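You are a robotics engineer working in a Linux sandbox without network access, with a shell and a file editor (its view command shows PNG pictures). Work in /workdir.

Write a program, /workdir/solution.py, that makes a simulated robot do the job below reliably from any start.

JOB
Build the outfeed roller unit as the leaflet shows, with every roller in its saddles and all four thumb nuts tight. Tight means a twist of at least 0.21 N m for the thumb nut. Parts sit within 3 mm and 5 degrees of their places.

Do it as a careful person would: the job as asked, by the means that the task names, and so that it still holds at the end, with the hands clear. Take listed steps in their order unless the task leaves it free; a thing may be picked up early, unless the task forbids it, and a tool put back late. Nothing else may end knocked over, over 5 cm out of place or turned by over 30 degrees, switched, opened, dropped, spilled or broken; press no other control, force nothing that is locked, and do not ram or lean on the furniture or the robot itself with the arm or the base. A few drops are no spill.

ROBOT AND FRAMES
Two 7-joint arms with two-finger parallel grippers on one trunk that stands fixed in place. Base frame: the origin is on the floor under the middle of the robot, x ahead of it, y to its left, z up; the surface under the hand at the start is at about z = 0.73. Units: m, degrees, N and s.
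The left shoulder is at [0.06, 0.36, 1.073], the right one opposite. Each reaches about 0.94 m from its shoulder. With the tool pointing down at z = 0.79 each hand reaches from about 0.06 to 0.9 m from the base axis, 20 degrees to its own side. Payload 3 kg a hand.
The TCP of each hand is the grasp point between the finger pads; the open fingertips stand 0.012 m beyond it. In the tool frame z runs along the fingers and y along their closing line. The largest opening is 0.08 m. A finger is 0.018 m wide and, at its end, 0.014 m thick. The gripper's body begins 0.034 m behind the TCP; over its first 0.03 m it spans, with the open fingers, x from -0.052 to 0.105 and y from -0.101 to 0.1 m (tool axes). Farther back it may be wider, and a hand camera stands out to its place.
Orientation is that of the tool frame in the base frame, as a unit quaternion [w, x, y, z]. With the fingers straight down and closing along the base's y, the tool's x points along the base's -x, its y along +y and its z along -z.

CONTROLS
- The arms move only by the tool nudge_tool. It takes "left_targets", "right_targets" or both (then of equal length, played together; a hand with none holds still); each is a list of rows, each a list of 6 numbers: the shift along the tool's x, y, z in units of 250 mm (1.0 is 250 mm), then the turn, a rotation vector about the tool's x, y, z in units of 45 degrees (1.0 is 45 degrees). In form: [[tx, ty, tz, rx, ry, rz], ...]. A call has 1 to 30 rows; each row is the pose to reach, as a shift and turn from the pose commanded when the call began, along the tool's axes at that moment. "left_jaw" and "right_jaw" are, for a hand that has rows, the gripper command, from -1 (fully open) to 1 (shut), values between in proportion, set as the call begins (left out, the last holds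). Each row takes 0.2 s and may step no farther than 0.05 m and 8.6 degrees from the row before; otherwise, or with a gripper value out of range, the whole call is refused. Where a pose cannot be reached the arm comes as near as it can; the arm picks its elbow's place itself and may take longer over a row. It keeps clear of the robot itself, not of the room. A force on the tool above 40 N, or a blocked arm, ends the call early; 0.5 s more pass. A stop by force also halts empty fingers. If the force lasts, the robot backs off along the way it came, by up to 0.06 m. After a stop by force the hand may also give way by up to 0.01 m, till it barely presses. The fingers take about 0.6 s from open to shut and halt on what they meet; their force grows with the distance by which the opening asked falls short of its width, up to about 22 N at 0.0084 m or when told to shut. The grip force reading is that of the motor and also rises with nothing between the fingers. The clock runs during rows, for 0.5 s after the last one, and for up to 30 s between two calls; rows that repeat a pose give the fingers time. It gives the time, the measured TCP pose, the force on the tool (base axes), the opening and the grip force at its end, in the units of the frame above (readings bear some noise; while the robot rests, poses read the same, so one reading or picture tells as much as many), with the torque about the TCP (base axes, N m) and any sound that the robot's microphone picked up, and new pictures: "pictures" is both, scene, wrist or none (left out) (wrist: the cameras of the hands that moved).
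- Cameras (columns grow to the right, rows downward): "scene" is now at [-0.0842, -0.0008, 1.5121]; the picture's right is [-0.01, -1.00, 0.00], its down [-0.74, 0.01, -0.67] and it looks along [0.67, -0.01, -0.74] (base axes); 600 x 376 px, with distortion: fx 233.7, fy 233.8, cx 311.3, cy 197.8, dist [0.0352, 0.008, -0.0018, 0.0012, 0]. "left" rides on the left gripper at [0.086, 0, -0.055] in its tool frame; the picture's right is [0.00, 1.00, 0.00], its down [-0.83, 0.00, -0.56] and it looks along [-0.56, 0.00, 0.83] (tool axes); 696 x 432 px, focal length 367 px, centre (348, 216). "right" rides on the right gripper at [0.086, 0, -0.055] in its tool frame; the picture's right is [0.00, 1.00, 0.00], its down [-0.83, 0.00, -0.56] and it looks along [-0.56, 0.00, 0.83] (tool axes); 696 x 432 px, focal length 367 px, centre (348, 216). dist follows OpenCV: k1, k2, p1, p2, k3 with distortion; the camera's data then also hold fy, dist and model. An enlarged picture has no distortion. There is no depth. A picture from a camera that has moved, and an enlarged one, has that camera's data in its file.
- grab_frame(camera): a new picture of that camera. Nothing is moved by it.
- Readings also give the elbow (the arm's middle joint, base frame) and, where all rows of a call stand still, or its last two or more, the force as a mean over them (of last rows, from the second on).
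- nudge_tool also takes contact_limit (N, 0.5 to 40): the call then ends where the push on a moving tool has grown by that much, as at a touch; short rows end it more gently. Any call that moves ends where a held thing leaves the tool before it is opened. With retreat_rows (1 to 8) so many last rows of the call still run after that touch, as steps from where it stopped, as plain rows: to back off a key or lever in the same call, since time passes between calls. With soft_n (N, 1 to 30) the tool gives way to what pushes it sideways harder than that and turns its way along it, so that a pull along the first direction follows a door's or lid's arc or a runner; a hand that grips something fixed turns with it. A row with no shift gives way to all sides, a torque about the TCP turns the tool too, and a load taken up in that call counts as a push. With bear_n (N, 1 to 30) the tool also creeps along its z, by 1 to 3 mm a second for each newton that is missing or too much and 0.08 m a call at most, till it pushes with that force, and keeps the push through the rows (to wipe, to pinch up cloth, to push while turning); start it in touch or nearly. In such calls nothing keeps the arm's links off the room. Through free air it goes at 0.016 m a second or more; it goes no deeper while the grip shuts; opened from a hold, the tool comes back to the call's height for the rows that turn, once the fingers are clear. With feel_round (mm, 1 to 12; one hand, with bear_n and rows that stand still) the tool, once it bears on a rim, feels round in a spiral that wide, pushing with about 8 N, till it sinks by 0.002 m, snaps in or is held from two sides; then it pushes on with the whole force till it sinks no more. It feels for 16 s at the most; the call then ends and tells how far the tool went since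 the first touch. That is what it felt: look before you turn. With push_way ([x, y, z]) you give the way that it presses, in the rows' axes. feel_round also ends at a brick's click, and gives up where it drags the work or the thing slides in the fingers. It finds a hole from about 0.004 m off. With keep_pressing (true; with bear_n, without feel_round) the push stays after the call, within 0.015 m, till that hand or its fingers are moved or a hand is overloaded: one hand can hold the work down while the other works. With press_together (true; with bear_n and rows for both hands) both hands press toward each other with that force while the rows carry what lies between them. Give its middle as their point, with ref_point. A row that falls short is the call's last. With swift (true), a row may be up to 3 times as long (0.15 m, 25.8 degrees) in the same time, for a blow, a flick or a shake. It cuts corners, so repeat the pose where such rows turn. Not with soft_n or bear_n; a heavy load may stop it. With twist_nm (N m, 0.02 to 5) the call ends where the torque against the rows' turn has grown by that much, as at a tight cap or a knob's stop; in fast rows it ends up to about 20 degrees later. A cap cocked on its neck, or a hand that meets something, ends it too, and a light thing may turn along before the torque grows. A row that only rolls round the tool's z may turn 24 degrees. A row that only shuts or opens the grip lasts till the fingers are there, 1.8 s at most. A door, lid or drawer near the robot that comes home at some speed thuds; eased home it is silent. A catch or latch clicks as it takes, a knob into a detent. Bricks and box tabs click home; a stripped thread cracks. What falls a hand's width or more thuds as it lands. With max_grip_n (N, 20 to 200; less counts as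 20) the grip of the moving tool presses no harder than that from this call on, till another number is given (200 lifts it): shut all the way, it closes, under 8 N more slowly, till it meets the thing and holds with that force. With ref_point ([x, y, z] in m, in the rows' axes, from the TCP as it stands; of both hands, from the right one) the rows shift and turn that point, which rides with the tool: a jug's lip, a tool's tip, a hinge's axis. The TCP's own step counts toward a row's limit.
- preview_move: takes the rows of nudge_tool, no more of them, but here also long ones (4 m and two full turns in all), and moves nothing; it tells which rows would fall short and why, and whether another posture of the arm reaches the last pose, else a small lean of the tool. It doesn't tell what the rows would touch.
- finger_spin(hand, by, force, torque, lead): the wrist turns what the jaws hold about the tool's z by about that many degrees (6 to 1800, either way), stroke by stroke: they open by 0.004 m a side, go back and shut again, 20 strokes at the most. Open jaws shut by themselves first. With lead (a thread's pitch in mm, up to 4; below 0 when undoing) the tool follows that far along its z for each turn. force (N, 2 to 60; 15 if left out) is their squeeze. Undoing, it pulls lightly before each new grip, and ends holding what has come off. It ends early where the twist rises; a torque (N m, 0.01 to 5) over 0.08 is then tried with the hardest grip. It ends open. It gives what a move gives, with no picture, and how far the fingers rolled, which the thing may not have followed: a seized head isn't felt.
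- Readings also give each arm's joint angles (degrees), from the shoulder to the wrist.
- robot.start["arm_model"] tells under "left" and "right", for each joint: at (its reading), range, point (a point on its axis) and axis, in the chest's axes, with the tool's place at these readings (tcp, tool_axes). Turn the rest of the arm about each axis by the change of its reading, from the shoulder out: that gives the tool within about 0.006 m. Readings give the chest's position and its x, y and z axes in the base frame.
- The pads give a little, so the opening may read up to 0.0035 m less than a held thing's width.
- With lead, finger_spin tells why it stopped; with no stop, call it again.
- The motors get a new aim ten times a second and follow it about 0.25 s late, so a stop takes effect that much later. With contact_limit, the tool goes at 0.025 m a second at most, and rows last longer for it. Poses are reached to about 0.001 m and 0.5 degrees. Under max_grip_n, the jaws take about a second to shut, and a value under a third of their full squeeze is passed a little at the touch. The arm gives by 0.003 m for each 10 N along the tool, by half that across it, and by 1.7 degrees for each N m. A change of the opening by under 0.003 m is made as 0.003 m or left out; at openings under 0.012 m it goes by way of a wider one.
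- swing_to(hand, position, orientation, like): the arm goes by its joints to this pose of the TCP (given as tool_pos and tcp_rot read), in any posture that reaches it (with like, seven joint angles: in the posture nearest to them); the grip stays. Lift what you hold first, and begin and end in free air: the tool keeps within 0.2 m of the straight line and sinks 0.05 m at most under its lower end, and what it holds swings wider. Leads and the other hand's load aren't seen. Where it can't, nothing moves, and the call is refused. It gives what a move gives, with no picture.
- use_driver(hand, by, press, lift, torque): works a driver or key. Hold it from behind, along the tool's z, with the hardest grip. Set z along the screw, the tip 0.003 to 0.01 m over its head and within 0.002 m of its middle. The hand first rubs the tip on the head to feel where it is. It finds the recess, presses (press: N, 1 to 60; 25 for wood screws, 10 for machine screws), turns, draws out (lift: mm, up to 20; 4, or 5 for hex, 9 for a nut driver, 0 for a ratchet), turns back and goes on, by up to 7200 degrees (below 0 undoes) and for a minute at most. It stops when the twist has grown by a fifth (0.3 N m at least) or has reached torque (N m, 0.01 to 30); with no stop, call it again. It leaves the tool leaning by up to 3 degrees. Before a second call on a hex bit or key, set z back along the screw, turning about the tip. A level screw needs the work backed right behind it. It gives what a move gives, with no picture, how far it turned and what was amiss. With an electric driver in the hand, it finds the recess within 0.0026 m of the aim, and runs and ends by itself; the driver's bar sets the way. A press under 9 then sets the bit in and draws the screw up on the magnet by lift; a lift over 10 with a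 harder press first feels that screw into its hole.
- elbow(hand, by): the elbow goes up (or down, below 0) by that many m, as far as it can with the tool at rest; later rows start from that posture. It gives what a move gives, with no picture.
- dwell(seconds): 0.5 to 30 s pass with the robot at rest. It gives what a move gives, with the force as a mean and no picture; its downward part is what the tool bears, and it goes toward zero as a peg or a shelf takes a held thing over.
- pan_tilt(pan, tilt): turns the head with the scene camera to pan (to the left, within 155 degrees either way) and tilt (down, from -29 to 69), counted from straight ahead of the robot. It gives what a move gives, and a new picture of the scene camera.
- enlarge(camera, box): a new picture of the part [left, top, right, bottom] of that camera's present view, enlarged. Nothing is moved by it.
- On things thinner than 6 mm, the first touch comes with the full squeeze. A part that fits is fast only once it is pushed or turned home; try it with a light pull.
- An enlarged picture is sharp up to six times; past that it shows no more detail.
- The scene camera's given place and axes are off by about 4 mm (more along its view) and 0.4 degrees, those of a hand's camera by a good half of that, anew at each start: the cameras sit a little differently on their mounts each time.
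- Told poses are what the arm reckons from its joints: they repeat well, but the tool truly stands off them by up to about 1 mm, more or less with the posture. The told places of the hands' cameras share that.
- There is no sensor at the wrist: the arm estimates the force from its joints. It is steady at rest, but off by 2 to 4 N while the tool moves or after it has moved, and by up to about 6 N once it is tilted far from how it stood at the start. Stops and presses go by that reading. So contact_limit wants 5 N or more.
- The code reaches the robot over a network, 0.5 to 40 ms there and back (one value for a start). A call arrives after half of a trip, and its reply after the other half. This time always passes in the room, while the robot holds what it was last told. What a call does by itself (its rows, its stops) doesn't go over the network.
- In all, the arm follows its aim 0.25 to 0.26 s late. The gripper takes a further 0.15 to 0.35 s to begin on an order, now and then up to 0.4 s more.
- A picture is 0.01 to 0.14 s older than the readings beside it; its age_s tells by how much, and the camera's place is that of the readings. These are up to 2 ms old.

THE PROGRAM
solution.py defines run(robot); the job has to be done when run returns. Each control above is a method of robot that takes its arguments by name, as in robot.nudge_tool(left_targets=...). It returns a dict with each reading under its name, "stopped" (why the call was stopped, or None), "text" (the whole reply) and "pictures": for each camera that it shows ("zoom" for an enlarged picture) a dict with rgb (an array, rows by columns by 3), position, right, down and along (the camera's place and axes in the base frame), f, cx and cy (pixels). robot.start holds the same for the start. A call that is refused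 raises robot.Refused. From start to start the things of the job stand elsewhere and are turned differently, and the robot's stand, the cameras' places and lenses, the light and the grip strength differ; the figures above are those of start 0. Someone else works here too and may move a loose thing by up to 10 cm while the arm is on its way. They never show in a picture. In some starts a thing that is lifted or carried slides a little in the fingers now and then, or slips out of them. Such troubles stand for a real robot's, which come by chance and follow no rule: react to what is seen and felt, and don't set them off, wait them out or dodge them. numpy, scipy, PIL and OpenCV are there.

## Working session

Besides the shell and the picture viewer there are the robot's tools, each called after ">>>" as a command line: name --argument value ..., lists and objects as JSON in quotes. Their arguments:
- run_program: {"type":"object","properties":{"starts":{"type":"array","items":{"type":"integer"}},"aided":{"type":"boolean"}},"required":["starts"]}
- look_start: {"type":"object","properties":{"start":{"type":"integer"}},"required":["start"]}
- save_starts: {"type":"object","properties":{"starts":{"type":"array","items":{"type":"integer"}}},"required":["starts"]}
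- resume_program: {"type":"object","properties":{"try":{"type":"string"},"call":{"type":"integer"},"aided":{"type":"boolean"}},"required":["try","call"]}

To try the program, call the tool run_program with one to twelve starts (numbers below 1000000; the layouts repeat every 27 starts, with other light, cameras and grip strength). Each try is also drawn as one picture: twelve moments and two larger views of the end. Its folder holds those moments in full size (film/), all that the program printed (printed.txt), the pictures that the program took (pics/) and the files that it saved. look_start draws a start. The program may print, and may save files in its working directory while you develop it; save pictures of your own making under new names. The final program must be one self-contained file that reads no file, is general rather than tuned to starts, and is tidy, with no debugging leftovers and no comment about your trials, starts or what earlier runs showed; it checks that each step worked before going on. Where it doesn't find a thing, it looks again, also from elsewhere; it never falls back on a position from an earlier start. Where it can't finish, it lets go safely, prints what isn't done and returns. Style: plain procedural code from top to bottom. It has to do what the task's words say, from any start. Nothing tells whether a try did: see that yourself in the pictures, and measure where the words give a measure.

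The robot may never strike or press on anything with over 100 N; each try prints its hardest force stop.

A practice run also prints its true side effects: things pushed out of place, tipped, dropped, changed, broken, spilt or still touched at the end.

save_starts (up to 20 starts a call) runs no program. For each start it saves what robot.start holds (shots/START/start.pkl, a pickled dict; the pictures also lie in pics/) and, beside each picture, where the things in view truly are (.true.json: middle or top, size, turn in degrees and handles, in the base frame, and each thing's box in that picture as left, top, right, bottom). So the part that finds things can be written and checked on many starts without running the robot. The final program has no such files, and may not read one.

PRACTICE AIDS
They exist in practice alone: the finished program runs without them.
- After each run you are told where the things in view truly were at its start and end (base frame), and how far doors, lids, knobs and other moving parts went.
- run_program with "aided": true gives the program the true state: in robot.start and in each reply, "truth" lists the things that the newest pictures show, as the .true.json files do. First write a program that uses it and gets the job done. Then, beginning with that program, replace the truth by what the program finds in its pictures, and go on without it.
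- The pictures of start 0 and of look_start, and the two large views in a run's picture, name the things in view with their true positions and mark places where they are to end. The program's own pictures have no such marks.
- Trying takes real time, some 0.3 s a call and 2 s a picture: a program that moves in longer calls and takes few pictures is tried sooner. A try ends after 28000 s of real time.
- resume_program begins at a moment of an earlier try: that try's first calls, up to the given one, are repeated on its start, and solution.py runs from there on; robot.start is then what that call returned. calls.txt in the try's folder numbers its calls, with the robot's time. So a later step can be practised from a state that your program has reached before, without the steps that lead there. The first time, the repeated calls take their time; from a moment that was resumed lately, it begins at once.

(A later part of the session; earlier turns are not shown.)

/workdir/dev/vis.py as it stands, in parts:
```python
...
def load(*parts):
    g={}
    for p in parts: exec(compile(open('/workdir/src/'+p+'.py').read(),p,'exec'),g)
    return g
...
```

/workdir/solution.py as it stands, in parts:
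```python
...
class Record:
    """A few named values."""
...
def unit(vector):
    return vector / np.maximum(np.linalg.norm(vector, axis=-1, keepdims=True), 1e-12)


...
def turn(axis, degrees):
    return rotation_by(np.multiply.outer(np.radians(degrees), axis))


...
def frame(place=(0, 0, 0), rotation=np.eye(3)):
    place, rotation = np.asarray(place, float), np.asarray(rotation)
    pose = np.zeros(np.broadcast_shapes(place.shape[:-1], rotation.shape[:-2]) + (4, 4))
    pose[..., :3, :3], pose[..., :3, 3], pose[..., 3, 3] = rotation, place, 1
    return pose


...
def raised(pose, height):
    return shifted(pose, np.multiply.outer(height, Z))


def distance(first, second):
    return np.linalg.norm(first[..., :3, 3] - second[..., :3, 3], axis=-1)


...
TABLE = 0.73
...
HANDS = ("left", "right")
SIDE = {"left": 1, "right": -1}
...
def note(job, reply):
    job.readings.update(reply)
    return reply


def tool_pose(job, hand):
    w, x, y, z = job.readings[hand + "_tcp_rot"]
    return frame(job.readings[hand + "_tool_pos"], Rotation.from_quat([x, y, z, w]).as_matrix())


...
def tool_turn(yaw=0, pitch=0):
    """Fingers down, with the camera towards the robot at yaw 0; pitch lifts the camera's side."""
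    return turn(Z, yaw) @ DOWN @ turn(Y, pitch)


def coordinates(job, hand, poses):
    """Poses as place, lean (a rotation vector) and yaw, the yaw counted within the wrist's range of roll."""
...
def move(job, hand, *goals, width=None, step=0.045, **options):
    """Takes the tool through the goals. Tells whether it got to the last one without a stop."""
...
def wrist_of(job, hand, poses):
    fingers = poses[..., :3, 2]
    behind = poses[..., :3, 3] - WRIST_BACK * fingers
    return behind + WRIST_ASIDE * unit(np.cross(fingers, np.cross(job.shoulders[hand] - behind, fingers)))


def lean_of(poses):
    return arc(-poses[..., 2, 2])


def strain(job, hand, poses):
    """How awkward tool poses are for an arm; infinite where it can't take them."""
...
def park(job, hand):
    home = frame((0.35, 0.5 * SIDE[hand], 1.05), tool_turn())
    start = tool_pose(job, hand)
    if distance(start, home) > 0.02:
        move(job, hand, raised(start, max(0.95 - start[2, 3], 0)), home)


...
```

```bash
cd /workdir; cat src/k_*.py src/l_*.py; cat dev/trace.py dev/mk.py dev/rl.py dev/log.sh dev/d10.py
```

```text
# ---------------------------------------------------------------- handling the parts

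TWIST = 0.32


def beside(job, hand, pose, height, model):
    """A pose over this one, to its side and towards the end of a long part, for a second view."""
    ahead = 0.02 + model.size[0] / 4
    poses = raised(pose @ frame([(ahead, -0.045, 0), (ahead, 0.045, 0), (0, -0.045, 0), (0, 0.045, 0), (0, 0, 0)]), height)
    return poses[np.argmin(np.minimum(strain(job, hand, poses), 50) + (0, 0, 5, 5, 20))]


def is_holding(job, hand):
    return abs(opening(job, hand) - job.load.width + MM) < 3 * MM


def measure_load(job, hand, view):
    """Measures how the carried part sits in the fingers: as it was gripped, unless it has clearly slid since.
    Tells whether it is held and could be made out."""
    if not is_holding(job, hand):
        return False
    part, views = job.load, [in_tool_frame(view)]
    screens = [Record(model=thing.model, pose=inverse(view.tool) @ thing.pose) for thing in job.things]
    how = dict(screens=screens, tolerance=0.3 * MM, reaches=(2, 1.2, 0.8, 0.5, 0.4), prior=part.gripped)
    found = best_fit(views, part.model, [part.held], trust=(0.4, 0.2, 0.4, 0.3, 1, 0.15), **how)
    moved = distance(found.pose, part.gripped) > 2 * MM
    if found.support < 0.6 or moved:
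        slides = grid((0, -4, 4), (0,), (0, -4, 4, 8)) * MM
        tips = turns(Y, np.array([0, -1, 1]) * (4 if part.model.outline else 14))
        starts = [frame(part.held[:3, 3] + slide, tip @ part.held[:3, :3]) for slide in slides for tip in tips]
        slid = best_fit(views, part.model, starts, trust=(4, 0.2, 6, 0.3, 15, 0.15), **how)
        if slid.support > max(found.support + (-0.02 if moved else 0.12), 0.45):
            found, part.gripped = slid, slid.pose
    if found.support > 0.3:
        part.held = found.pose
    return found.support > 0.3


def carrying_view(job, hand):
    """Measures the carried part, and gives the view without it; None if the part couldn't be measured."""
    view = snap(job, hand)
    if not measure_load(job, hand, view):
        return None
    job.load.pose = view.tool @ job.load.held
    return masked_view(view, bodies_of([job.load]))


def take(job, part):
    """Looks at a part closely, grips it and lifts it. Gives the hand that holds it, or None."""
    plan = plan_grip(job, part, HANDS)
    if plan is None:
        return None
    hand = job.hand = plan.hand
    expected = part.pose
    views = [look_from(job, hand, pose) for pose in (beside(job, hand, plan.pose, 0.09, part.model), raised(plan.pose, 0.04))]
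    if not find_again(job, views, part) or part.seat is not None or distance(part.pose, expected) > 0.012:
        return None
    plan = plan_grip(job, part, [hand])
    if plan is None or not travel(job, hand, raised(plan.pose, 0.03), plan.opening):
        return None
    move(job, hand, plan.pose, contact_limit=8)
    if distance(tool_pose(job, hand), plan.pose) < 2.5 * MM:
        set_jaws(job, hand, 0)
        job.things, job.load = others_than(job, part), part
        part.held = part.gripped = shifted(plan.held, (inverse(tool_pose(job, hand)) @ plan.pose)[:3, 3] * (1, 0, 1))
        part.width, part.origin = plan.width, plan.pose @ plan.held
        if is_holding(job, hand):
            move(job, hand, raised(plan.pose, 0.04))
            return hand
        job.things, job.load = job.things + [part], None
        set_jaws(job, hand, plan.opening)
    move(job, hand, raised(plan.pose, 0.04))
    return None


def let_go(job, hand):
    """Opens the fingers, rises, and looks where the part has come to lie."""
    part, pose = job.load, tool_pose(job, hand)
    set_jaws(job, hand, part.width + leeway_at(relief(job), pose, part.width))
    part.pose, job.load = pose @ part.held, None
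    job.things.append(part)
    check(job, hand, part)


def check(job, hand, part):
    """Rises from a part and measures it from two sides. Tells whether it is in a seat."""
    pose = tool_pose(job, hand)
    move(job, hand, raised(pose, 0.04))
    views = [look_from(job, hand, pose) for pose in (raised(pose, 0.04), beside(job, hand, pose, 0.08, part.model))]
    if distance(pose, job.base.pose) < 0.16:
        measure_unit(job, [masked_view(view, bodies_of([part])) for view in views])
    return find_again(job, views, part) and part.seat is not None


def set_down(job, hand):
    """Sets the carried part down on a free place; if it has slipped out, notes where to seek it."""
    if opening(job, hand) > 5 * MM:
        goal = plan_rest(job, hand)
        travel(job, hand, raised(goal, 0.02), clearance=0.01)
    if opening(job, hand) > 5 * MM:
        move(job, hand, raised(goal, 0.004), raised(goal, -0.001), contact_limit=7)
        let_go(job, hand)
    else:
        job.load, job.last_seen = None, tool_pose(job, hand)[:3, 3]


def insert(job, hand):
    """Brings the carried part to a seat and pushes it home, if need be a little to either side. Tells whether it is there."""
    part, model = job.load, job.load.model
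    rest = 7.3 * MM * (model is NUT)
    place = plan_seat(job, hand) if carrying_view(job, hand) else None
    if place is None:
        return False
    lookout = beside(job, hand, job.base.pose @ place @ inverse(part.held), model.entry + 0.06, model)
    far = carrying_view(job, hand) if travel(job, hand, lookout, clearance=0.015) else None
    if not far:
        return False
    measure_unit(job, [far])
    for nudge in (0, 0, 1, -1):
        over = raised(job.base.pose @ place @ inverse(part.held), model.entry + 0.012)
        near = carrying_view(job, hand) if travel(job, hand, over) else None
        if not near or plan_seat(job, hand) is None:
            return False
        job.base.seen = measure_unit(job, [far, near])
        if not job.base.seen:
            return False
        seat = raised(job.base.pose @ place, rest)
        aside = frame(rotation=turn(Z, 0.4 * nudge)) if model in (RAIL, KEEPER) else frame(nudge * MM * X)
        goal = seat @ inverse(part.held) @ aside
        move(job, hand, raised(goal, model.entry - rest + 0.004), raised(goal, -0.7 * MM), contact_limit=10)
        if carrying_view(job, hand):
            across, up, angle = misfit(model, part.pose, seat)
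            if across < 2.5 and up < 2.2 and angle < 6:
                return True
        move(job, hand, raised(goal, model.entry + 0.012))
    return False


def spin(job, hand):
    """Spins the nut between the fingers on. Tells whether the twist rose to the torque wanted."""
    reply = note(job, job.robot.finger_spin(hand=hand, by=1800, force=15, torque=TWIST, lead=1.25))
    return "torque asked" in (reply["stopped"] or "")


def tighten(job, hand, nut):
    """Goes on spinning a nut, taking it anew each time, till it is seen to be down and felt to be tight."""
    for _ in range(6):
        poses = frame(raised(nut.pose, 0.0098)[:3, 3], tool_turn(np.arange(0, 360, 15)))
        goal = poses[np.argmin(strain(job, hand, poses))]
        if not travel(job, hand, raised(goal, 0.025), 0.044) or not move(job, hand, goal, contact_limit=8):
            continue
        resisted = spin(job, hand)
        if not check(job, hand, nut):
            return
        nut.tight = resisted and misfit(NUT, nut.pose, job.base.pose @ NUT.seats[nut.seat])[1] < 1.2
        if nut.tight:
            return


def fit_part(job, part):
    """One try to bring a part nearer to its seat."""
    part.tries += 1
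    hand = take(job, part)
    if hand is None:
        return
    if not insert(job, hand):
        set_down(job, hand)
    elif part.model is not NUT:
        let_go(job, hand)
    else:
        spin(job, hand)
        let_go(job, hand)
        if part.seat is not None:
            tighten(job, hand, part)


# ---------------------------------------------------------------- the job

def begin(robot):
    """Parks the arms and measures how the hands' cameras sit."""
    start = robot.start
    job = Record(robot=robot, readings=dict(start), things=[], base=None, load=None, last_seen=None, floor=TABLE,
                 hand="right", chance=np.random.default_rng(0), shoulders={}, mounts={}, corrections={}, shots={}, lenses={})
    for hand in HANDS:
        job.shoulders[hand] = np.add(start["arm_model"][hand]["point"][0], start["chest position"])
        job.mounts[hand] = inverse(tool_pose(job, hand)) @ camera_pose(start["pictures"][hand])
        job.corrections[hand], job.shots[hand] = np.eye(4), []
        job.lenses[hand] = in_tool_frame(tool_view(job, hand, start["pictures"][hand]))
    for hand in HANDS:
        park(job, hand)
        calibrate(job, hand, [doubled_picture(job, hand)])
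    return job


def fit_all(job, model):
    """Seats all parts of a kind, taking those first that gave the least trouble. Tells whether that worked."""
    searches = 0
    for _ in range(10 + 5 * model.count):
        if not free_seats(job, model):
            break
        if not job.base.seen and not survey(job, job.base.pose[:3, 3]):
            break
        if all(part.tries >= 4 for part in loose_parts(job, model)):
            if searches == 3 + model.count // 2:
                break
            searches += 1
            for part in loose_parts(job, model):
                forget(job, part)
            search(job, model)
        if loose_parts(job, model):
            fit_part(job, min(loose_parts(job, model), key=lambda part: part.tries // 2))
    return not free_seats(job, model)


def build(job):
    middle = overview(job)
    if survey(job, middle) or survey(job, middle, 0.33, 0.6):
        for model in PARTS:
            if not fit_all(job, model):
                break


def run(robot):
    job = begin(robot)
    build(job)
    for hand in HANDS:
        park(job, hand)
    print({model.name: len(free_seats(job, model)) for model in PARTS})


import pickle, time, traceback
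np.set_printoptions(precision=1, suppress=True, linewidth=200)
S = Record(calls=0, pics=3, job=None, truth=[], states={}, t0=time.time())
MODELS = {m.name: m for m in (*PARTS, BASE, MAT, RACK, STICKS, LEAFLET)}
def say(*a): print('[%d c%d p%d]' % (S.job.readings['t'] if S.job else 0, S.calls, S.pics), *a, flush=True)
class Proxy:
    def __init__(s, r): s.r = r; s.start = r.start; s.Refused = r.Refused
    def __getattr__(s, n):
        f = getattr(s.r, n)
        def call(**k):
            r = f(**k); S.calls += 1; S.pics += len(r.get('pictures') or {})
            if r.get('pictures') and r.get('truth'): S.truth = r['truth']
            if r.get('stopped'): say('   STOP', n, r['stopped'][:150])
            if 'sound' in r['text'].lower() or 'thud' in r['text']: say('   SOUND', [l for l in r['text'].splitlines() if 'sound' in l.lower() or 'thud' in l])
            if n == 'finger_spin': say('   spin', r.get('fingers rolled'), r.get('strokes'))
            return r
        return call
def wrap(name, after=None, before=None):
    f = globals()[name]
    def w(*a, **k):
        c = before(*a, **k) if before else None
        r = f(*a, **k)
        if after: after(r, c, *a, **k)
        return r
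    globals()[name] = w
def mm(v): return np.round(np.asarray(v) * 1e3, 1)
def rv(R): return np.round(Rotation.from_matrix(R).as_rotvec(degrees=True), 1)
def terr(part):
    T = [t for t in S.truth if part.model.name.split()[-1] in t['name']]
    if not T: return ''
    e = min((part.pose[:3, 3] - t['centre'] for t in T), key=np.linalg.norm)
    return 'terr %s' % mm(e) if np.linalg.norm(e) < .03 else 'terr -'
def pack(job):
    d = {k: v for k, v in vars(job).items() if k not in ('robot', 'things', 'base', 'shots', 'lenses', 'readings', 'load')}
    d['things'] = [{**vars(t), 'model': t.model.name} for t in job.things]
    d['lenses'] = {h: {**vars(l), 'levels': None, 'open': cv2.imencode('.png', l.open)[1]} for h, l in job.lenses.items()}
    return pickle.dumps(d)
def unpack(robot, blob):
    d = pickle.loads(blob)
    job = Record(**d); job.robot = robot; job.readings = dict(robot.start); job.load = None; job.shots = {h: [] for h in HANDS}
    job.things = [Record(**{**t, 'model': MODELS[t['model']]}) for t in d['things']]; job.base = things_of(job, BASE)[0]
    job.lenses = {h: Record(**{**l, 'open': cv2.imdecode(l['open'], 0)}) for h, l in d['lenses'].items()}
    return job
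def b_fit(job, part):
    S.states[S.calls] = pack(job)
    say('==', part.model.name, 'try', part.tries, 'at', mm(part.pose[:3, 3]).astype(int), 'up', part.pose[2, :3].round(1), 'real %.0f' % (time.time() - S.t0))
wrap('fit_part', before=b_fit)
wrap('park', before=lambda job, h: setattr(S, 'job', job))
wrap('plan_grip', lambda p, c, job, part, hands: (p is None or len(hands) == 1) and say(' grip', None if p is None else '%s c%.1f w%.0f+%.0f lean %.0f held %s' % (p.hand, p.cost, p.width * 1e3, (p.opening - p.width) * 1e3, lean_of(p.pose), mm(p.held[:3, 3]))))
wrap('find_again', lambda r, c, job, v, part, *a: say(' found', r, 'seat', part.seat, 'sup %.2f' % support(v, part.model, part.pose, others_than(job, part)), 'moved', mm((part.pose - c)[:3, 3]), terr(part)), lambda job, v, part, *a: part.pose)
wrap('measure_load', lambda r, c, job, h, v: say('  load', r, 'w%.1f' % (opening(job, h) * 1e3), 'sup %.2f' % support([in_tool_frame(v)], job.load.model, job.load.held, (), .3 * MM), 'd', mm((job.load.held - c)[:3, 3]), rv(job.load.held[:3, :3] @ c[:3, :3].T)), lambda job, h, v: job.load.held)
wrap('measure_unit', lambda r, c, job, v: say('  unit', r, mm((job.base.pose - c)[:3, 3]), np.round(Rotation.from_matrix(job.base.pose[:3, :3] @ c[:3, :3].T).as_rotvec(degrees=True), 2).tolist()), lambda job, v: job.base.pose)
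def a_move(r, c, job, h, *g, **k):
    p = tool_pose(job, h); e = mm((p - g[-1])[:3, 3])
    if not r or abs(e).max() > 1.5 or angle_of(p[:3, :3].T @ g[-1][:3, :3]) > 1: say('   move', h, r, 'err', e, rv(p[:3, :3] @ g[-1][:3, :3].T), 'goal', mm(g[-1][:3, 3]).astype(int), 'lean %.0f' % lean_of(g[-1]), job.readings[h + '_joint angles'])
wrap('move', a_move)
for n in ('insert', 'take', 'set_down', 'tighten', 'search'): wrap(n, lambda r, c, job, *a, n=n: say(' ' + n, r))
wrap('survey', lambda r, c, job, *a: say('survey', r, [(m.name[:3], [int(100 * t.support) for t in things_of(job, m)]) for m in MODELS.values()]))
wrap('add_part', lambda r, c, job, f, l: c < len(job.things) and S.states and say(' added', f.model.name, mm(f.pose[:3, 3]).astype(int), '%.2f' % f.support, terr(f)), lambda job, f, l: len(job.things))
S.log = []
def tag(v, c, job, h): v.n = S.pics
wrap('snap', tag)
def pv(v): return {**vars(v), 'levels': None, 'open': cv2.imencode('.png', v.open)[1]}
def pt(ts): return [{**vars(t), 'model': t.model.name} for t in ts]
wrap('measure_unit', before=lambda job, vs: S.log.append(('unit', [pv(v) for v in vs], pt(job.things), S.truth, job.load and job.load.model.name, job.hand)))
wrap('measure_load', before=lambda job, h, v: S.log.append(('load', [pv(v)], pt(job.things), S.truth, pt([job.load])[0], h)))
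wrap('find_again', before=lambda job, vs, part, *a: S.log.append(('again', [pv(v) for v in vs], pt(job.things), S.truth, job.things.index(part), job.hand)))
RESUME = None
plain_run = run
def run(robot):
    robot = Proxy(robot)
    if RESUME:
        import base64
        S.calls = RESUME[0]; S.job = unpack(robot, base64.b64decode(RESUME[1]))
        globals().update(begin=lambda r: S.job, overview=lambda job: None)
        real = survey
        def first(job, *a):
            globals()['survey'] = real
            return True
        globals()['survey'] = first
    try: plain_run(robot)
    except Exception: print(traceback.format_exc())
    pickle.dump(S.states, open('states.pkl', 'wb')); pickle.dump(S.log, open('log.pkl', 'wb'))
    say('END real %.0f' % (time.time() - S.t0))
    print(' ' * 3000)
import sys,glob,pickle,base64
src=''.join(open(f).read() for f in sorted(glob.glob('/workdir/src/*.py')))
if sys.argv[1:]!=['final']:
    tr=open('/workdir/dev/trace.py').read()
    if len(sys.argv)>2:
        st=pickle.load(open(f'/workdir/runs/{sys.argv[1]}/states.pkl','rb')); c=int(sys.argv[2])
        tr=tr.replace('RESUME = None','RESUME = (%d, %r)'%(c,base64.b64encode(st[c]).decode()))
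    src+=tr
compile(src,'s','exec'); open('/workdir/solution.py','w').write(src)
import sys; sys.path.insert(0,'/workdir/dev')
from d10 import *
import cv2
np.set_printoptions(precision=2,suppress=True,linewidth=200)
MODELS = {m.name: m for m in (*PARTS, BASE, MAT, RACK, STICKS, LEAFLET)}
def state(run,call):
    st=pickle.load(open(f'/workdir/runs/{run}/states.pkl','rb')); k=max([c for c in st if c<=call] or [min(st)]); d=pickle.loads(st[k])
    job=Record(**d); job.load=None; job.readings={h+'_grip_width':.08 for h in HANDS}
    job.things=[Record(**{**t,'model':MODELS[t['model']]}) for t in d['things']]; job.base=things_of(job,BASE)[0]
    job.lenses={h:Record(**{**l,'open':cv2.imdecode(l['open'],0)}) for h,l in d['lenses'].items()}
    return job
def pics(run): return sorted((int(os.path.basename(f).split('_')[0]),f[:-4]) for f in glob.glob(f'/workdir/runs/{run}/pics/*.png'))
def getview(job,run,n,w=.08):
    f=pics(run)[n-1][1]; h=f.split('_')[-1]; job.readings[h+'_grip_width']=w
    p=loadpic(f); v=tool_view(job,h,p); v.rgb=p['rgb']; v.hand=h; return v
def crop(v,things,at,half=70,scale=4,gamma=.6,mask=True):
    im=(255*(v.rgb/255.)**gamma).astype(np.uint8)
    if mask: im=np.where(v.open[...,None]>0,im,im//2+np.uint8([0,0,50]))
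    im=cv2.resize(im,None,fx=scale,fy=scale,interpolation=cv2.INTER_CUBIC)
    for (m,p),col in zip(things,[(255,0,0),(0,255,0),(0,255,255)]*9): im=draw(g,v,[(m,p)],im,scale,col)
    c=project(v,np.asarray(at))[0]; x,y=(np.clip(c,half,np.array(v.open.shape[::-1])-half)*scale).astype(int); h=half*scale
    return im[y-h:y+h,x-h:x+h]
def mm(v): return np.round(np.asarray(v)*1e3,1)
def rv(R): return np.round(Rotation.from_matrix(R).as_rotvec(degrees=True),2)
#!/bin/bash
grep -v '^ *$' /workdir/runs/$1/printed.txt | grep -v -E 'load True.*sup 0\.[5-9]|unit True|move .* True| take (l|r)|insert True|take None|set_down None|STOP nudge_tool stopped in row . \((left|right) hand\): the force on the tool changed' | sed -E 's/ \[-?[0-9.]+, -?[0-9.]+, .*\]$//; s/  +/ /g' | uniq -f3 | cut -c1-${2:-130}
import sys; sys.path.insert(0,'/workdir/dev')
from vis import *
import glob,os
g={}
for f in sorted(glob.glob('/workdir/src/*.py')): exec(compile(open(f).read(),f,'exec'),g)
globals().update(g)
STARTS=[0,1,2,3,5,6,7,8,9,10,12,13]
def raw(s):
    d=pickle.load(open(f'/workdir/runs/010_start{s}/data.pkl','rb'))
    for h,p,t in d['shots']:
        im=cv2.imdecode(p['rgb'],1); H,W=432,696
        hs=[joined(im[t:t+H,:W],im[t:t+H,W:]).swapaxes(0,1) for t in (0,H)]
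        p['rgb']=np.ascontiguousarray(joined(*hs).swapaxes(0,1)).clip(0,255).astype(np.uint8)
    return d
def fakejob():
    return Record(corrections={h:np.eye(4) for h in HANDS},readings={h+'_grip_width':.08 for h in HANDS},things=[],mounts={h:frame((.0856,0,-.0545),turn(Y,-34.18)@turn(Z,90)) for h in HANDS},shots={h:[] for h in HANDS},floor=TABLE,base=None,load=None,last_seen=None,hand='right',chance=np.random.default_rng(0),shoulders={h:np.array([.06,.36*SIDE[h],1.073]) for h in HANDS})
def data(s):
    d=raw(s); job=fakejob()
    for h in HANDS: calibrate(job,h,[p for hh,p,t in d['shots'] if hh==h])
    V=[tool_view(job,h,p) for h,p,t in d['shots']]
    for v,(h,p,t) in zip(V,d['shots']): v.hand=h; v.rgb=p['rgb']
    return job,V,d
def loadjob(s):
    job=fakejob(); T,job.floor=pickle.load(open(f'/workdir/dev/job{s}.pkl','rb'))
    M={m.name:m for m in (*PARTS,BASE,MAT,RACK,STICKS,LEAFLET)}
    job.things=[Record(model=M[n],pose=p,support=su,seat=None,tries=0) for n,p,su in T]; job.base=job.things[0]
    return job
```

```bash
cd /workdir; grep -n -E 'c5(5[5-9]|6[0-9]|7[0-9]) ' runs/012_start8/printed.txt | cut -c1-260; sed -n 555,580p runs/012_start8/calls.txt | cut -c1-220
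```

```text
283:[719 c555 p263]   load True w28.2 sup 0.63 d [-0.1 -0.  -0.1] [-0.  0. -0.]
284:[721 c557 p264]   load True w28.2 sup 0.63 d [-0.  0. -0.] [-0. -0.  0.]
285:[721 c557 p264]   unit True [-0.2  1.   0. ] [-0.01, 0.01, -0.0]
286:[723 c559 p265]   load True w28.2 sup 0.63 d [0. 0. 0.] [ 0.  -0.1  0. ]
287:[723 c559 p265]   unit True [ 0.1 -0.4  0.1] [0.0, 0.0, 0.02]
288:[724 c561 p266]   load True w27.7 sup 0.65 d [-1.2 -0.   0.3] [-0.  1.  0.]
289:[724 c561 p266]  insert True
290:[724 c562 p266]    spin 1090.0 7
291:[794 c568 p268]  found True seat 1 sup 0.82 moved [ 0.7  1.3 -0.2] 
292:[796 c569 p268]    move right False err [-21.5  43.5  51.4] [   0.6    0.6 -139.3] goal [ 544 -168  844] lean 0 [106.3, 79.8, -90.5, 127.1, 82.2, 84.2, 118.8]
293:[797 c570 p268]    move right False err [-21.3  43.5  51.5] [   0.4    0.6 -139.8] goal [ 544 -168  844] lean 0 [106.1, 85.7, -92.5, 127.0, 85.7, 89.4, 118.9]
294:[798 c571 p268]    move right False err [-21.4  43.4  51.4] [   0.4    0.6 -139.8] goal [ 544 -168  844] lean 0 [106.1, 85.7, -92.5, 127.0, 85.7, 89.4, 118.8]
295:[798 c572 p268]    move right False err [-21.4  43.4  51.4] [   0.4    0.6 -139.8] goal [ 544 -168  844] lean 0 [106.1, 85.7, -92.5, 127.0, 85.7, 89.4, 118.8]
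296:[799 c573 p268]    move right False err [-21.4  43.4  51.4] [   0.4    0.6 -139.8] goal [ 544 -168  844] lean 0 [106.1, 85.7, -92.5, 127.0, 85.7, 89.4, 118.8]
297:[800 c574 p268]    move right False err [-21.4  43.4  51.4] [   0.4    0.6 -139.8] goal [ 544 -168  844] lean 0 [106.1, 85.7, -92.5, 127.0, 85.7, 89.4, 118.8]
298:[800 c574 p268]  tighten None
299:[800 c574 p268] == thumb nut try 0 at [ 805 -216  738] up [0.2 0.1 1. ] real 713
300:[801 c575 p268]    move right False err [-253.5  137.2   56.6] [   4.3   -0.8 -138.4] goal [ 776 -260  838] lean 3 [105.9, 89.3, -93.6, 126.8, 87.8, 92.6, 118.8]
301:[802 c577 p269]    move right False err [-281.7   90.9  107.2] [   4.3   -0.8 -138.4] goal [ 804 -216  788] lean 3 [105.0, 98.8, -97.0, 127.0, 93.5, 100.8, 118.7]
302:[802 c578 p270]  added thumb nut [ 591 -167  776] 0.59 
303:[802 c578 p270]  found False seat None sup 0.00 moved [0. 0. 0.] 
304:[802 c578 p270]  take None
305:[802 c578 p270] == thumb nut try 0 at [ 802 -297  738] up [0.  0.2 1. ] real 719
306:[807 c579 p270]    move right False err [-254.1  216.9   55.5] [ -14.4   -2.  -138.9] goal [ 777 -342  840] lean 12 [104.9, 98.7, -97.0, 127.0, 93.4, 100.9, 118.7]
555 719.3 s grab_frame
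556 721.7 s nudge_tool
557 721.7 s grab_frame
558 723.2 s nudge_tool
559 723.2 s grab_frame
560 724.8 s nudge_tool
561 724.8 s grab_frame
562 790.6 s finger_spin
563 791.8 s nudge_tool
564 792.6 s nudge_tool
565 793.6 s nudge_tool
566 793.6 s grab_frame
567 794.9 s nudge_tool
568 794.9 s grab_frame
569 796.5 s nudge_tool
570 797.3 s nudge_tool
571 798.0 s nudge_tool
572 798.7 s nudge_tool
573 799.5 s nudge_tool
574 800.2 s nudge_tool
575 801.7 s nudge_tool
576 801.7 s grab_frame
577 802.7 s nudge_tool
578 802.7 s grab_frame
579 807.7 s nudge_tool
580 807.7 s grab_frame
```

```bash
cd /workdir; grep -n -E 'move .* False' runs/012_start1/printed.txt | head -40 | cut -c1-220; ls runs/012_start1
```

```text
51:[198 c150 p88]    move left False err [-0.2 -0.6  1.9] [ 0.1 -0.2  0.1] goal [433 -44 765] lean 21 [11.5, 42.6, 32.5, 113.9, -10.5, 44.8, -128.6]
64:[222 c170 p95]    move left False err [ 0.8 -0.   9.6] [0.1 0.4 0.1] goal [642  92 794] lean 2 [1.5, 42.0, 24.6, 103.2, -23.7, 42.0, -141.0]
69:[226 c175 p97]    move left False err [ 1.7 -0.9  9.4] [-0.4 -0.1  0.1] goal [642  92 794] lean 2 [1.2, 42.0, 24.9, 103.4, -23.8, 41.2, -141.1]
74:[230 c180 p99]    move left False err [0.2 0.2 9.4] [-0.3  0.   0.1] goal [643  92 795] lean 2 [1.0, 42.0, 25.1, 103.4, -23.8, 41.4, -141.2]
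79:[233 c185 p101]    move left False err [0.2 0.3 9.2] [0.1 0.  0.1] goal [641  92 795] lean 2 [1.2, 41.8, 24.9, 103.6, -24.2, 41.6, -140.6]
123:[315 c253 p125]    move left False err [ 0.4 -0.4  8.6] [ 0.3 -0.2 -0.2] goal [639  30 795] lean 7 [27.7, 39.8, 2.3, 104.4, -10.8, 29.6, -141.7]
128:[319 c258 p127]    move left False err [ 0.  -0.4  8.1] [ 0.3 -0.2 -0.1] goal [639  30 795] lean 7 [27.3, 39.9, 2.7, 104.3, -11.3, 29.8, -141.4]
133:[323 c263 p129]    move left False err [-0.4  0.4  8.1] [ 0.1  0.2 -0.1] goal [641  30 795] lean 7 [26.6, 40.0, 3.4, 103.9, -11.4, 30.4, -141.6]
138:[328 c268 p131]    move left False err [-0.4 -0.6  8. ] [ 0.3 -0.2 -0.3] goal [639  30 795] lean 7 [26.7, 39.8, 3.4, 104.5, -12.2, 29.7, -140.8]
154:[372 c297 p139]    move right False err [  1.8 -49.1  19.7] [0.2 2.5 0.7] goal [330  33 827] lean 29 [-21.4, -98.7, 101.4, 147.1, 94.6, 66.5, 21.0]
155:[373 c299 p140]    move right False err [-12.   -1.2  48. ] [0.3 2.1 0.7] goal [345 -14 790] lean 29 [-21.5, -98.8, 103.0, 146.8, 96.0, 65.2, 21.1]
158:[376 c301 p141]    move right False err [-8.6 -0.9 40. ] [0.1 2.7 1.2] goal [346 -15 778] lean 31 [-22.4, -98.8, 106.3, 145.4, 97.5, 62.2, 22.5]
161:[380 c302 p141]    move right False err [  6.4 -49.4  -8.3] [0.1 2.7 1.2] goal [331  33 826] lean 31 [-22.4, -98.8, 106.3, 145.4, 97.5, 62.2, 22.5]
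162:[381 c304 p142]    move right False err [-5.5 -0.2 18.8] [0.2 1.7 0.8] goal [345 -15 789] lean 31 [-22.5, -99.4, 108.0, 144.5, 98.4, 60.7, 23.9]
165:[383 c306 p143]    move right False err [-3.2 -0.4 18.3] [0.1 0.9 0.4] goal [345 -14 782] lean 30 [-23.1, -98.6, 109.5, 144.0, 99.0, 58.6, 23.9]
168:[384 c307 p143]    move right False err [  -8.   484.7 -249.7] [ -2.8 -29.3  -9.4] goal [ 350 -500 1050] lean 0 [-23.1, -98.6, 109.5, 144.0, 99.0, 58.6, 23.9]
170:[391 c310 p144]    move right False err [  -8.   484.8 -249.7] [ -2.8 -29.3  -9.3] goal [ 350 -500 1050] lean 0 [-23.1, -98.6, 109.5, 144.0, 99.0, 58.6, 23.9]
173:[393 c313 p145]    move right False err [  -8.   484.4 -249.7] [ -2.8 -29.3  -9.4] goal [ 350 -500 1050] lean 0 [-23.1, -98.6, 109.5, 144.0, 99.0, 58.6, 23.9]
175:[396 c314 p145]    move left False err [12.5 12.3 26.4] [   8.6    2.9 -115.3] goal [429 -43 794] lean 7 [159.3, -55.2, -113.4, 123.4, -71.2, 53.0, -22.7]
178:[397 c315 p145]    move right False err [ -10.4  473.  -182.6] [ -1.9 -29.2 -10.8] goal [ 350 -500 1050] lean 0 [-21.5, -94.3, 100.3, 149.1, 91.1, 60.8, 22.6]
179:[401 c316 p145]    move left False err [-5.8  2.8 -6.5] [-0.4 -4.4  0.8] goal [508  68 868] lean 7 [140.4, -42.9, -111.0, 132.9, -70.7, 39.5, 24.4]
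180:[402 c318 p146]    move right False err [  -8.   472.7 -131.5] [ -0.7 -30.2 -11.6] goal [ 350 -500 1050] lean 0 [-21.0, -97.9, 92.4, 150.4, 87.4, 66.8, 22.0]
183:[404 c321 p147]    move right False err [  -8.1  472.7 -131.7] [ -0.7 -30.2 -11.6] goal [ 350 -500 1050] lean 0 [-21.0, -97.9, 92.4, 150.4, 87.4, 66.8, 22.0]
186:[410 c327 p148]    move right False err [  -8.1  472.7 -131.7] [ -0.7 -30.2 -11.6] goal [ 350 -500 1050] lean 0 [-21.0, -97.9, 92.4, 150.4, 87.4, 66.8, 22.0]
189:[414 c330 p149]    move right False err [  -8.1  472.8 -131.7] [ -0.7 -30.2 -11.6] goal [ 350 -500 1050] lean 0 [-21.0, -97.8, 92.4, 150.3, 87.4, 66.7, 22.0]
193:[417 c333 p150]    move left False err [ 0.3 -0.   8.2] [ 0.3 -0.1 -0.3] goal [494  89 793] lean 8 [149.0, -48.9, -120.0, 125.3, -54.6, 49.6, 65.6]
195:[419 c336 p151]    move right False err [  -8.1  472.6 -126.7] [ -0.7 -30.1 -11.5] goal [ 350 -500 1050] lean 0 [-21.1, -97.6, 91.6, 150.4, 86.6, 67.0, 21.9]
200:[424 c343 p153]    move right False err [  -8.1  472.6 -126.7] [ -0.7 -30.2 -11.6] goal [ 350 -500 1050] lean 0 [-21.1, -97.6, 91.6, 150.4, 86.6, 66.9, 21.9]
201:[426 c346 p154]    move right False err [  -8.1  472.7 -126.6] [ -0.7 -30.2 -11.6] goal [ 350 -500 1050] lean 0 [-21.1, -97.6, 91.6, 150.4, 86.6, 66.9, 21.9]
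205:[429 c349 p155]    move right False err [  -8.1  472.7 -126.6] [ -0.7 -30.2 -11.6] goal [ 350 -500 1050] lean 0 [-21.0, -97.6, 91.6, 150.4, 86.6, 66.9, 21.9]
206:[433 c352 p156]    move right False err [  -8.1  472.7 -126.7] [ -0.7 -30.2 -11.6] goal [ 350 -500 1050] lean 0 [-21.1, -97.6, 91.6, 150.4, 86.6, 66.9, 21.9]
209:[436 c355 p157]    move right False err [  -8.1  472.7 -126.7] [ -0.7 -30.2 -11.6] goal [ 350 -500 1050] lean 0 [-21.1, -97.6, 91.6, 150.4, 86.6, 66.9, 21.9]
212:[442 c361 p158]    move right False err [  -8.1  472.7 -126.7] [ -0.7 -30.2 -11.6] goal [ 350 -500 1050] lean 0 [-21.1, -97.6, 91.6, 150.4, 86.6, 66.9, 21.9]
215:[446 c364 p159]    move right False err [  -8.1  472.7 -126.7] [ -0.7 -30.2 -11.6] goal [ 350 -500 1050] lean 0 [-21.1, -97.5, 91.6, 150.4, 86.6, 66.9, 21.9]
220:[452 c371 p161]    move right False err [  -8.1  472.7 -126.7] [ -0.7 -30.2 -11.6] goal [ 350 -500 1050] lean 0 [-21.1, -97.5, 91.6, 150.4, 86.6, 66.8, 21.9]
221:[454 c374 p162]    move right False err [  -8.1  472.7 -126.6] [ -0.7 -30.2 -11.6] goal [ 350 -500 1050] lean 0 [-21.1, -97.5, 91.6, 150.4, 86.6, 66.8, 21.9]
225:[459 c377 p163]    move right False err [  -8.1  472.7 -126.7] [ -0.7 -30.2 -11.6] goal [ 350 -500 1050] lean 0 [-21.1, -97.5, 91.6, 150.4, 86.6, 66.8, 21.9]
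226:[465 c380 p164]    move right False err [  -8.1  472.8 -126.6] [ -0.7 -30.2 -11.5] goal [ 350 -500 1050] lean 0 [-21.1, -97.5, 91.6, 150.3, 86.6, 66.8, 21.9]
229:[468 c383 p165]    move right False err [  -8.1  472.8 -126.6] [ -0.7 -30.2 -11.6] goal [ 350 -500 1050] lean 0 [-21.1, -97.5, 91.6, 150.3, 86.6, 66.8, 21.9]
233:[475 c389 p166]    move right False err [  -8.1  472.7 -126.7] [ -0.7 -30.2 -11.6] goal [ 350 -500 1050] lean 0 [-21.1, -97.5, 91.6, 150.4, 86.5, 66.8, 21.9]
calls.txt
film
film.png
log.pkl
pics
printed.txt
solution.py
states.pkl
```

```bash
cd /workdir; ls shots | head -30; cat > dev/t1.py <<'E'
import pickle,numpy as np
np.set_printoptions(precision=3,suppress=True,linewidth=200)
s=pickle.load(open('shots/0/start.pkl','rb'))
for h in ('left','right'):
    m=s['arm_model'][h]
    for k,v in m.items(): print(h,k,np.array(v).tolist())
E
python3 dev/t1.py; cat dev/exp4.py | head -30; grep -l -E 'swing_to|elbow\(' dev/*.py
```

```text
0
1
10
11
12
13
2
3
4
5
6
7
8
9
left at [5.18, -8.93, 4.92, 137.65, 1.06, 51.25, 9.49]
left range [[-164.0, 164.0], [-99.0, 99.0], [-164.0, 164.0], [6.0, 174.0], [-164.0, 164.0], [-33.0, 179.0], [-209.0, 119.0]]
left point [[0.06, 0.36, 0.0], [0.06, 0.36, 0.0], [0.0111, 0.3644, 0.3122], [0.0914, 0.3501, 0.3249], [0.4375, 0.2912, 0.1489], [0.4375, 0.2912, 0.1489], [0.5243, 0.2768, 0.0419]]
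left axis [[0.0, 0.0, -1.0], [0.0902, 0.9959, 0.0], [0.1547, -0.014, -0.9879], [0.1742, 0.9846, 0.0133], [-0.7694, 0.1277, 0.6259], [0.1628, 0.9867, -0.0012], [0.0001, 0.0012, 1.0]]
left slides [False, False, False, False, False, False, False]
left tcp [0.5243, 0.2766, -0.0581]
left tool_axes [[-1.0, -0.0021, 0.0001], [-0.0021, 1.0, -0.0012], [-0.0001, -0.0012, -1.0]]
right at [12.23, 13.14, 4.92, 103.95, -1.25, 63.0, 17.58]
right range [[-164.0, 164.0], [-99.0, 99.0], [-164.0, 164.0], [6.0, 174.0], [-164.0, 164.0], [-33.0, 179.0], [-209.0, 119.0]]
right point [[0.06, -0.36, 0.0], [0.06, -0.36, 0.0], [0.1302, -0.3448, 0.3077], [0.207, -0.3209, 0.289], [0.5693, -0.2079, 0.1879], [0.5693, -0.2079, 0.1879], [0.6531, -0.1813, 0.0808]]
right axis [[0.0, 0.0, 1.0], [-0.2118, 0.9773, 0.0], [0.2223, 0.0482, 0.9738], [-0.2927, 0.956, 0.0195], [0.849, 0.2692, -0.4547], [-0.3023, 0.9532, 0.0001], [-0.0008, -0.0002, -1.0]]
right slides [False, False, False, False, False, False, False]
right tcp [0.653, -0.1813, -0.0192]
right tool_axes [[-1.0, -0.0002, 0.0008], [-0.0002, 1.0, -0.0002], [-0.0008, -0.0002, -1.0]]

import pickle,time
def begin(robot):
    job = Record(robot=robot, readings=dict(robot.start), corrections={hand: np.eye(4) for hand in HANDS}, calibrated=set(),
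                 things=[], hand="right", chance=np.random.default_rng(0))
    job.shoulders = {hand: np.add(robot.start["arm_model"][hand]["point"][0], robot.start["chest position"]) for hand in HANDS}
    job.lenses = {hand: moved_view(tool_view(job, hand, robot.start["pictures"][hand], tool_pose(job, hand)), inverse(tool_pose(job, hand))) for hand in HANDS}
    return job
def run(robot):
    job=begin(robot); t0=time.time(); T={}
    def tr(r):
        for t in r.get('truth') or []: T[t['name'],tuple(t['centre'])]=t
    for h in HANDS: park(job,h)
    r=note(job,robot.pan_tilt(pan=0,tilt=48)); tr(r)
    H,W=r['pictures']['scene']['rgb'].shape[:2]
    sp=robot.enlarge(camera='scene',box=[W//4,H//4,W*3//4,H*3//4])['pictures']['zoom']
    seed=outline_seeds([make_view(sp)],BASE)[0]; print('seed',seed[:3,3],seed[:2,0],time.time()-t0)
    job.base=Record(model=BASE,pose=seed); job.things=[job.base]
    pts=np.r_[seed[:2,3],.745]+grid(np.arange(-.22,.23,.055),np.arange(-.48,.44,.05),(0,))
    shots=[]
    for h,p in viewpoints(job,pts,.33,3):
        ok=travel(job,h,p,width=FULL_OPENING); r=robot.grab_frame(camera=h); tr(r)
        shots.append((h,doubled_picture(job,h,robot.start['pictures'][h]),tool_pose(job,h)))
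        print(h,ok,job.readings['t'],np.round(p[:3,3],2),np.round(coordinates(job,h,p)[6]),job.readings[h+'_joint angles'],round(time.time()-t0,1))
    for h in HANDS: set_jaws(job,h,0); print(job.readings[h+'_finger_force'])
    for i,(h,p,t) in enumerate(shots): p['rgb']=cv2.imencode('.png',p['rgb'])[1]
    pickle.dump(dict(shots=shots,scene=sp,seed=seed,truth=list(T.values())),open('data.pkl','wb'))
    print(' '*3000)
```

```bash
cd /workdir; cat > dev/exp5.py <<'E'

import pickle,time
np.set_printoptions(precision=2, suppress=True, linewidth=200)
def swivel(job,h):
    w=unit(wrist_of(job,h,tool_pose(job,h))-job.shoulders[h]); e=np.array(job.readings[h+'_elbow'])-job.shoulders[h]
    side=unit(np.cross(Z,w)); up=np.cross(w,side)
    return np.degrees(np.arctan2(e@side,e@up))*SIDE[h]
def run(robot):
    start=robot.start
    job = Record(robot=robot, readings=dict(start), things=[], base=None, load=None, floor=TABLE, shoulders={})
    for hand in HANDS: job.shoulders[hand] = np.add(start["arm_model"][hand]["point"][0], start["chest position"])
    for h in HANDS: park(job,h)
    L=[]
    def show(tag,h,ok=''):
        p=tool_pose(job,h); L.append((tag,h,p,job.readings[h+'_joint angles'],job.readings[h+'_elbow']))
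        print(tag,ok,'t%.1f'%job.readings['t'],p[:3,3],'lean %.0f yaw %.0f'%(lean_of(p),coordinates(job,h,p)[6]),np.round(job.readings[h+'_joint angles']).astype(int),'sw %.0f'%swivel(job,h))
    for h,fix in (('right',0),('left',1)):
        rng=np.random.default_rng(1)
        for i in range(16):
            while True:
                lean=rng.uniform(0,30)*(rng.random()<.6); a=rng.uniform(0,6.28)
                p=frame((rng.uniform(.33,.75),SIDE[h]*rng.uniform(-.2,.45),.87),turn(np.array([np.cos(a),SIDE[h]*np.sin(a),0]),lean*SIDE[h]*-1)@tool_turn(rng.uniform(0,360)*SIDE[h]))
                if strain(job,h,p)<5: break
            ok=move(job,h,p); show('go',h,ok)
            if fix:
                try:
                    r=note(job,robot.elbow(hand=h,by=.3)); show('   elbow',h,'%.1fmm'%(1e3*distance(p,tool_pose(job,h))))
                    if i==0: print(r['text'])
                except robot.Refused as e: print('refused',e)
        home=frame((0.35, 0.5 * SIDE[h], 1.05), tool_turn())
        move(job,h,raised(tool_pose(job,h),.15))
        try:
            r=note(job,robot.swing_to(hand=h,position=home[:3,3].tolist(),orientation=[0,0,1,0],like=[-25,-40,0,158,0,62,-25])); show('swing',h); print(r['text'][:300])
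        except robot.Refused as e: print('refused',e)
    pickle.dump(L,open('L.pkl','wb'))
    print(' '*3000)
E
cat src/*.py dev/exp5.py > solution.py
```

```text
(no output)
```

>>> run_program --starts '[0]'

```text
start 0: the program ran to its end; ended at 178 s after 60 calls; force stops 0; side effects: none; picture: runs/013_start0/film.png
truly, at the start (base frame, m): side rail middle [0.531, 0.06, 0.756], turned -90.0 degrees; keeper strip middle [0.66, -0.252, 0.753], turned 0.0 degrees; side rail middle [0.805, 0.06, 0.756], turned -90.0 degrees; keeper strip middle [0.66, -0.307, 0.753], turned 0.0 degrees; nylon saddle middle [0.462, -0.239, 0.741], turned 62.0 degrees; nylon saddle middle [0.502, -0.153, 0.75], turned -85.0 degrees; nylon saddle middle [0.486, 0.129, 0.75], turned 84.0 degrees; nylon saddle middle [0.692, -0.355, 0.741], turned -169.0 degrees; nylon saddle middle [0.482, -0.04, 0.75], turned 102.0 degrees; nylon saddle middle [0.854, 0.052, 0.741], turned 93.0 degrees; nylon saddle middle [0.766, -0.179, 0.75], turned 81.0 degrees; nylon saddle middle [0.599, -0.181, 0.75], turned 25.0 degrees; steel roller middle [0.535, 0.341, 0.759], turned 0.0 degrees; steel roller middle [0.605, 0.341, 0.759], turned 0.0 degrees; steel roller middle [0.675, 0.341, 0.759], turned 0.0 degrees; steel roller middle [0.83, 0.37, 0.757], turned -77.0 degrees
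truly, at the end (base frame, m): side rail middle [0.531, 0.06, 0.756], turned -90.0 degrees; keeper strip middle [0.66, -0.252, 0.753], turned 0.0 degrees; side rail middle [0.805, 0.06, 0.756], turned -90.0 degrees; keeper strip middle [0.66, -0.307, 0.753], turned 0.0 degrees; nylon saddle middle [0.462, -0.239, 0.741], turned 62.0 degrees; nylon saddle middle [0.502, -0.153, 0.75], turned -85.0 degrees; nylon saddle middle [0.486, 0.129, 0.75], turned 84.0 degrees; nylon saddle middle [0.692, -0.355, 0.741], turned -169.0 degrees; nylon saddle middle [0.482, -0.04, 0.75], turned 102.0 degrees; nylon saddle middle [0.854, 0.052, 0.741], turned 93.0 degrees; nylon saddle middle [0.766, -0.179, 0.75], turned 81.0 degrees; nylon saddle middle [0.599, -0.181, 0.75], turned 25.0 degrees; steel roller middle [0.535, 0.341, 0.759], turned 0.0 degrees; steel roller middle [0.605, 0.341, 0.759], turned 0.0 degrees; steel roller middle [0.675, 0.341, 0.759], turned 0.0 degrees; steel roller middle [0.83, 0.37, 0.757], turned -77.0 degrees
```

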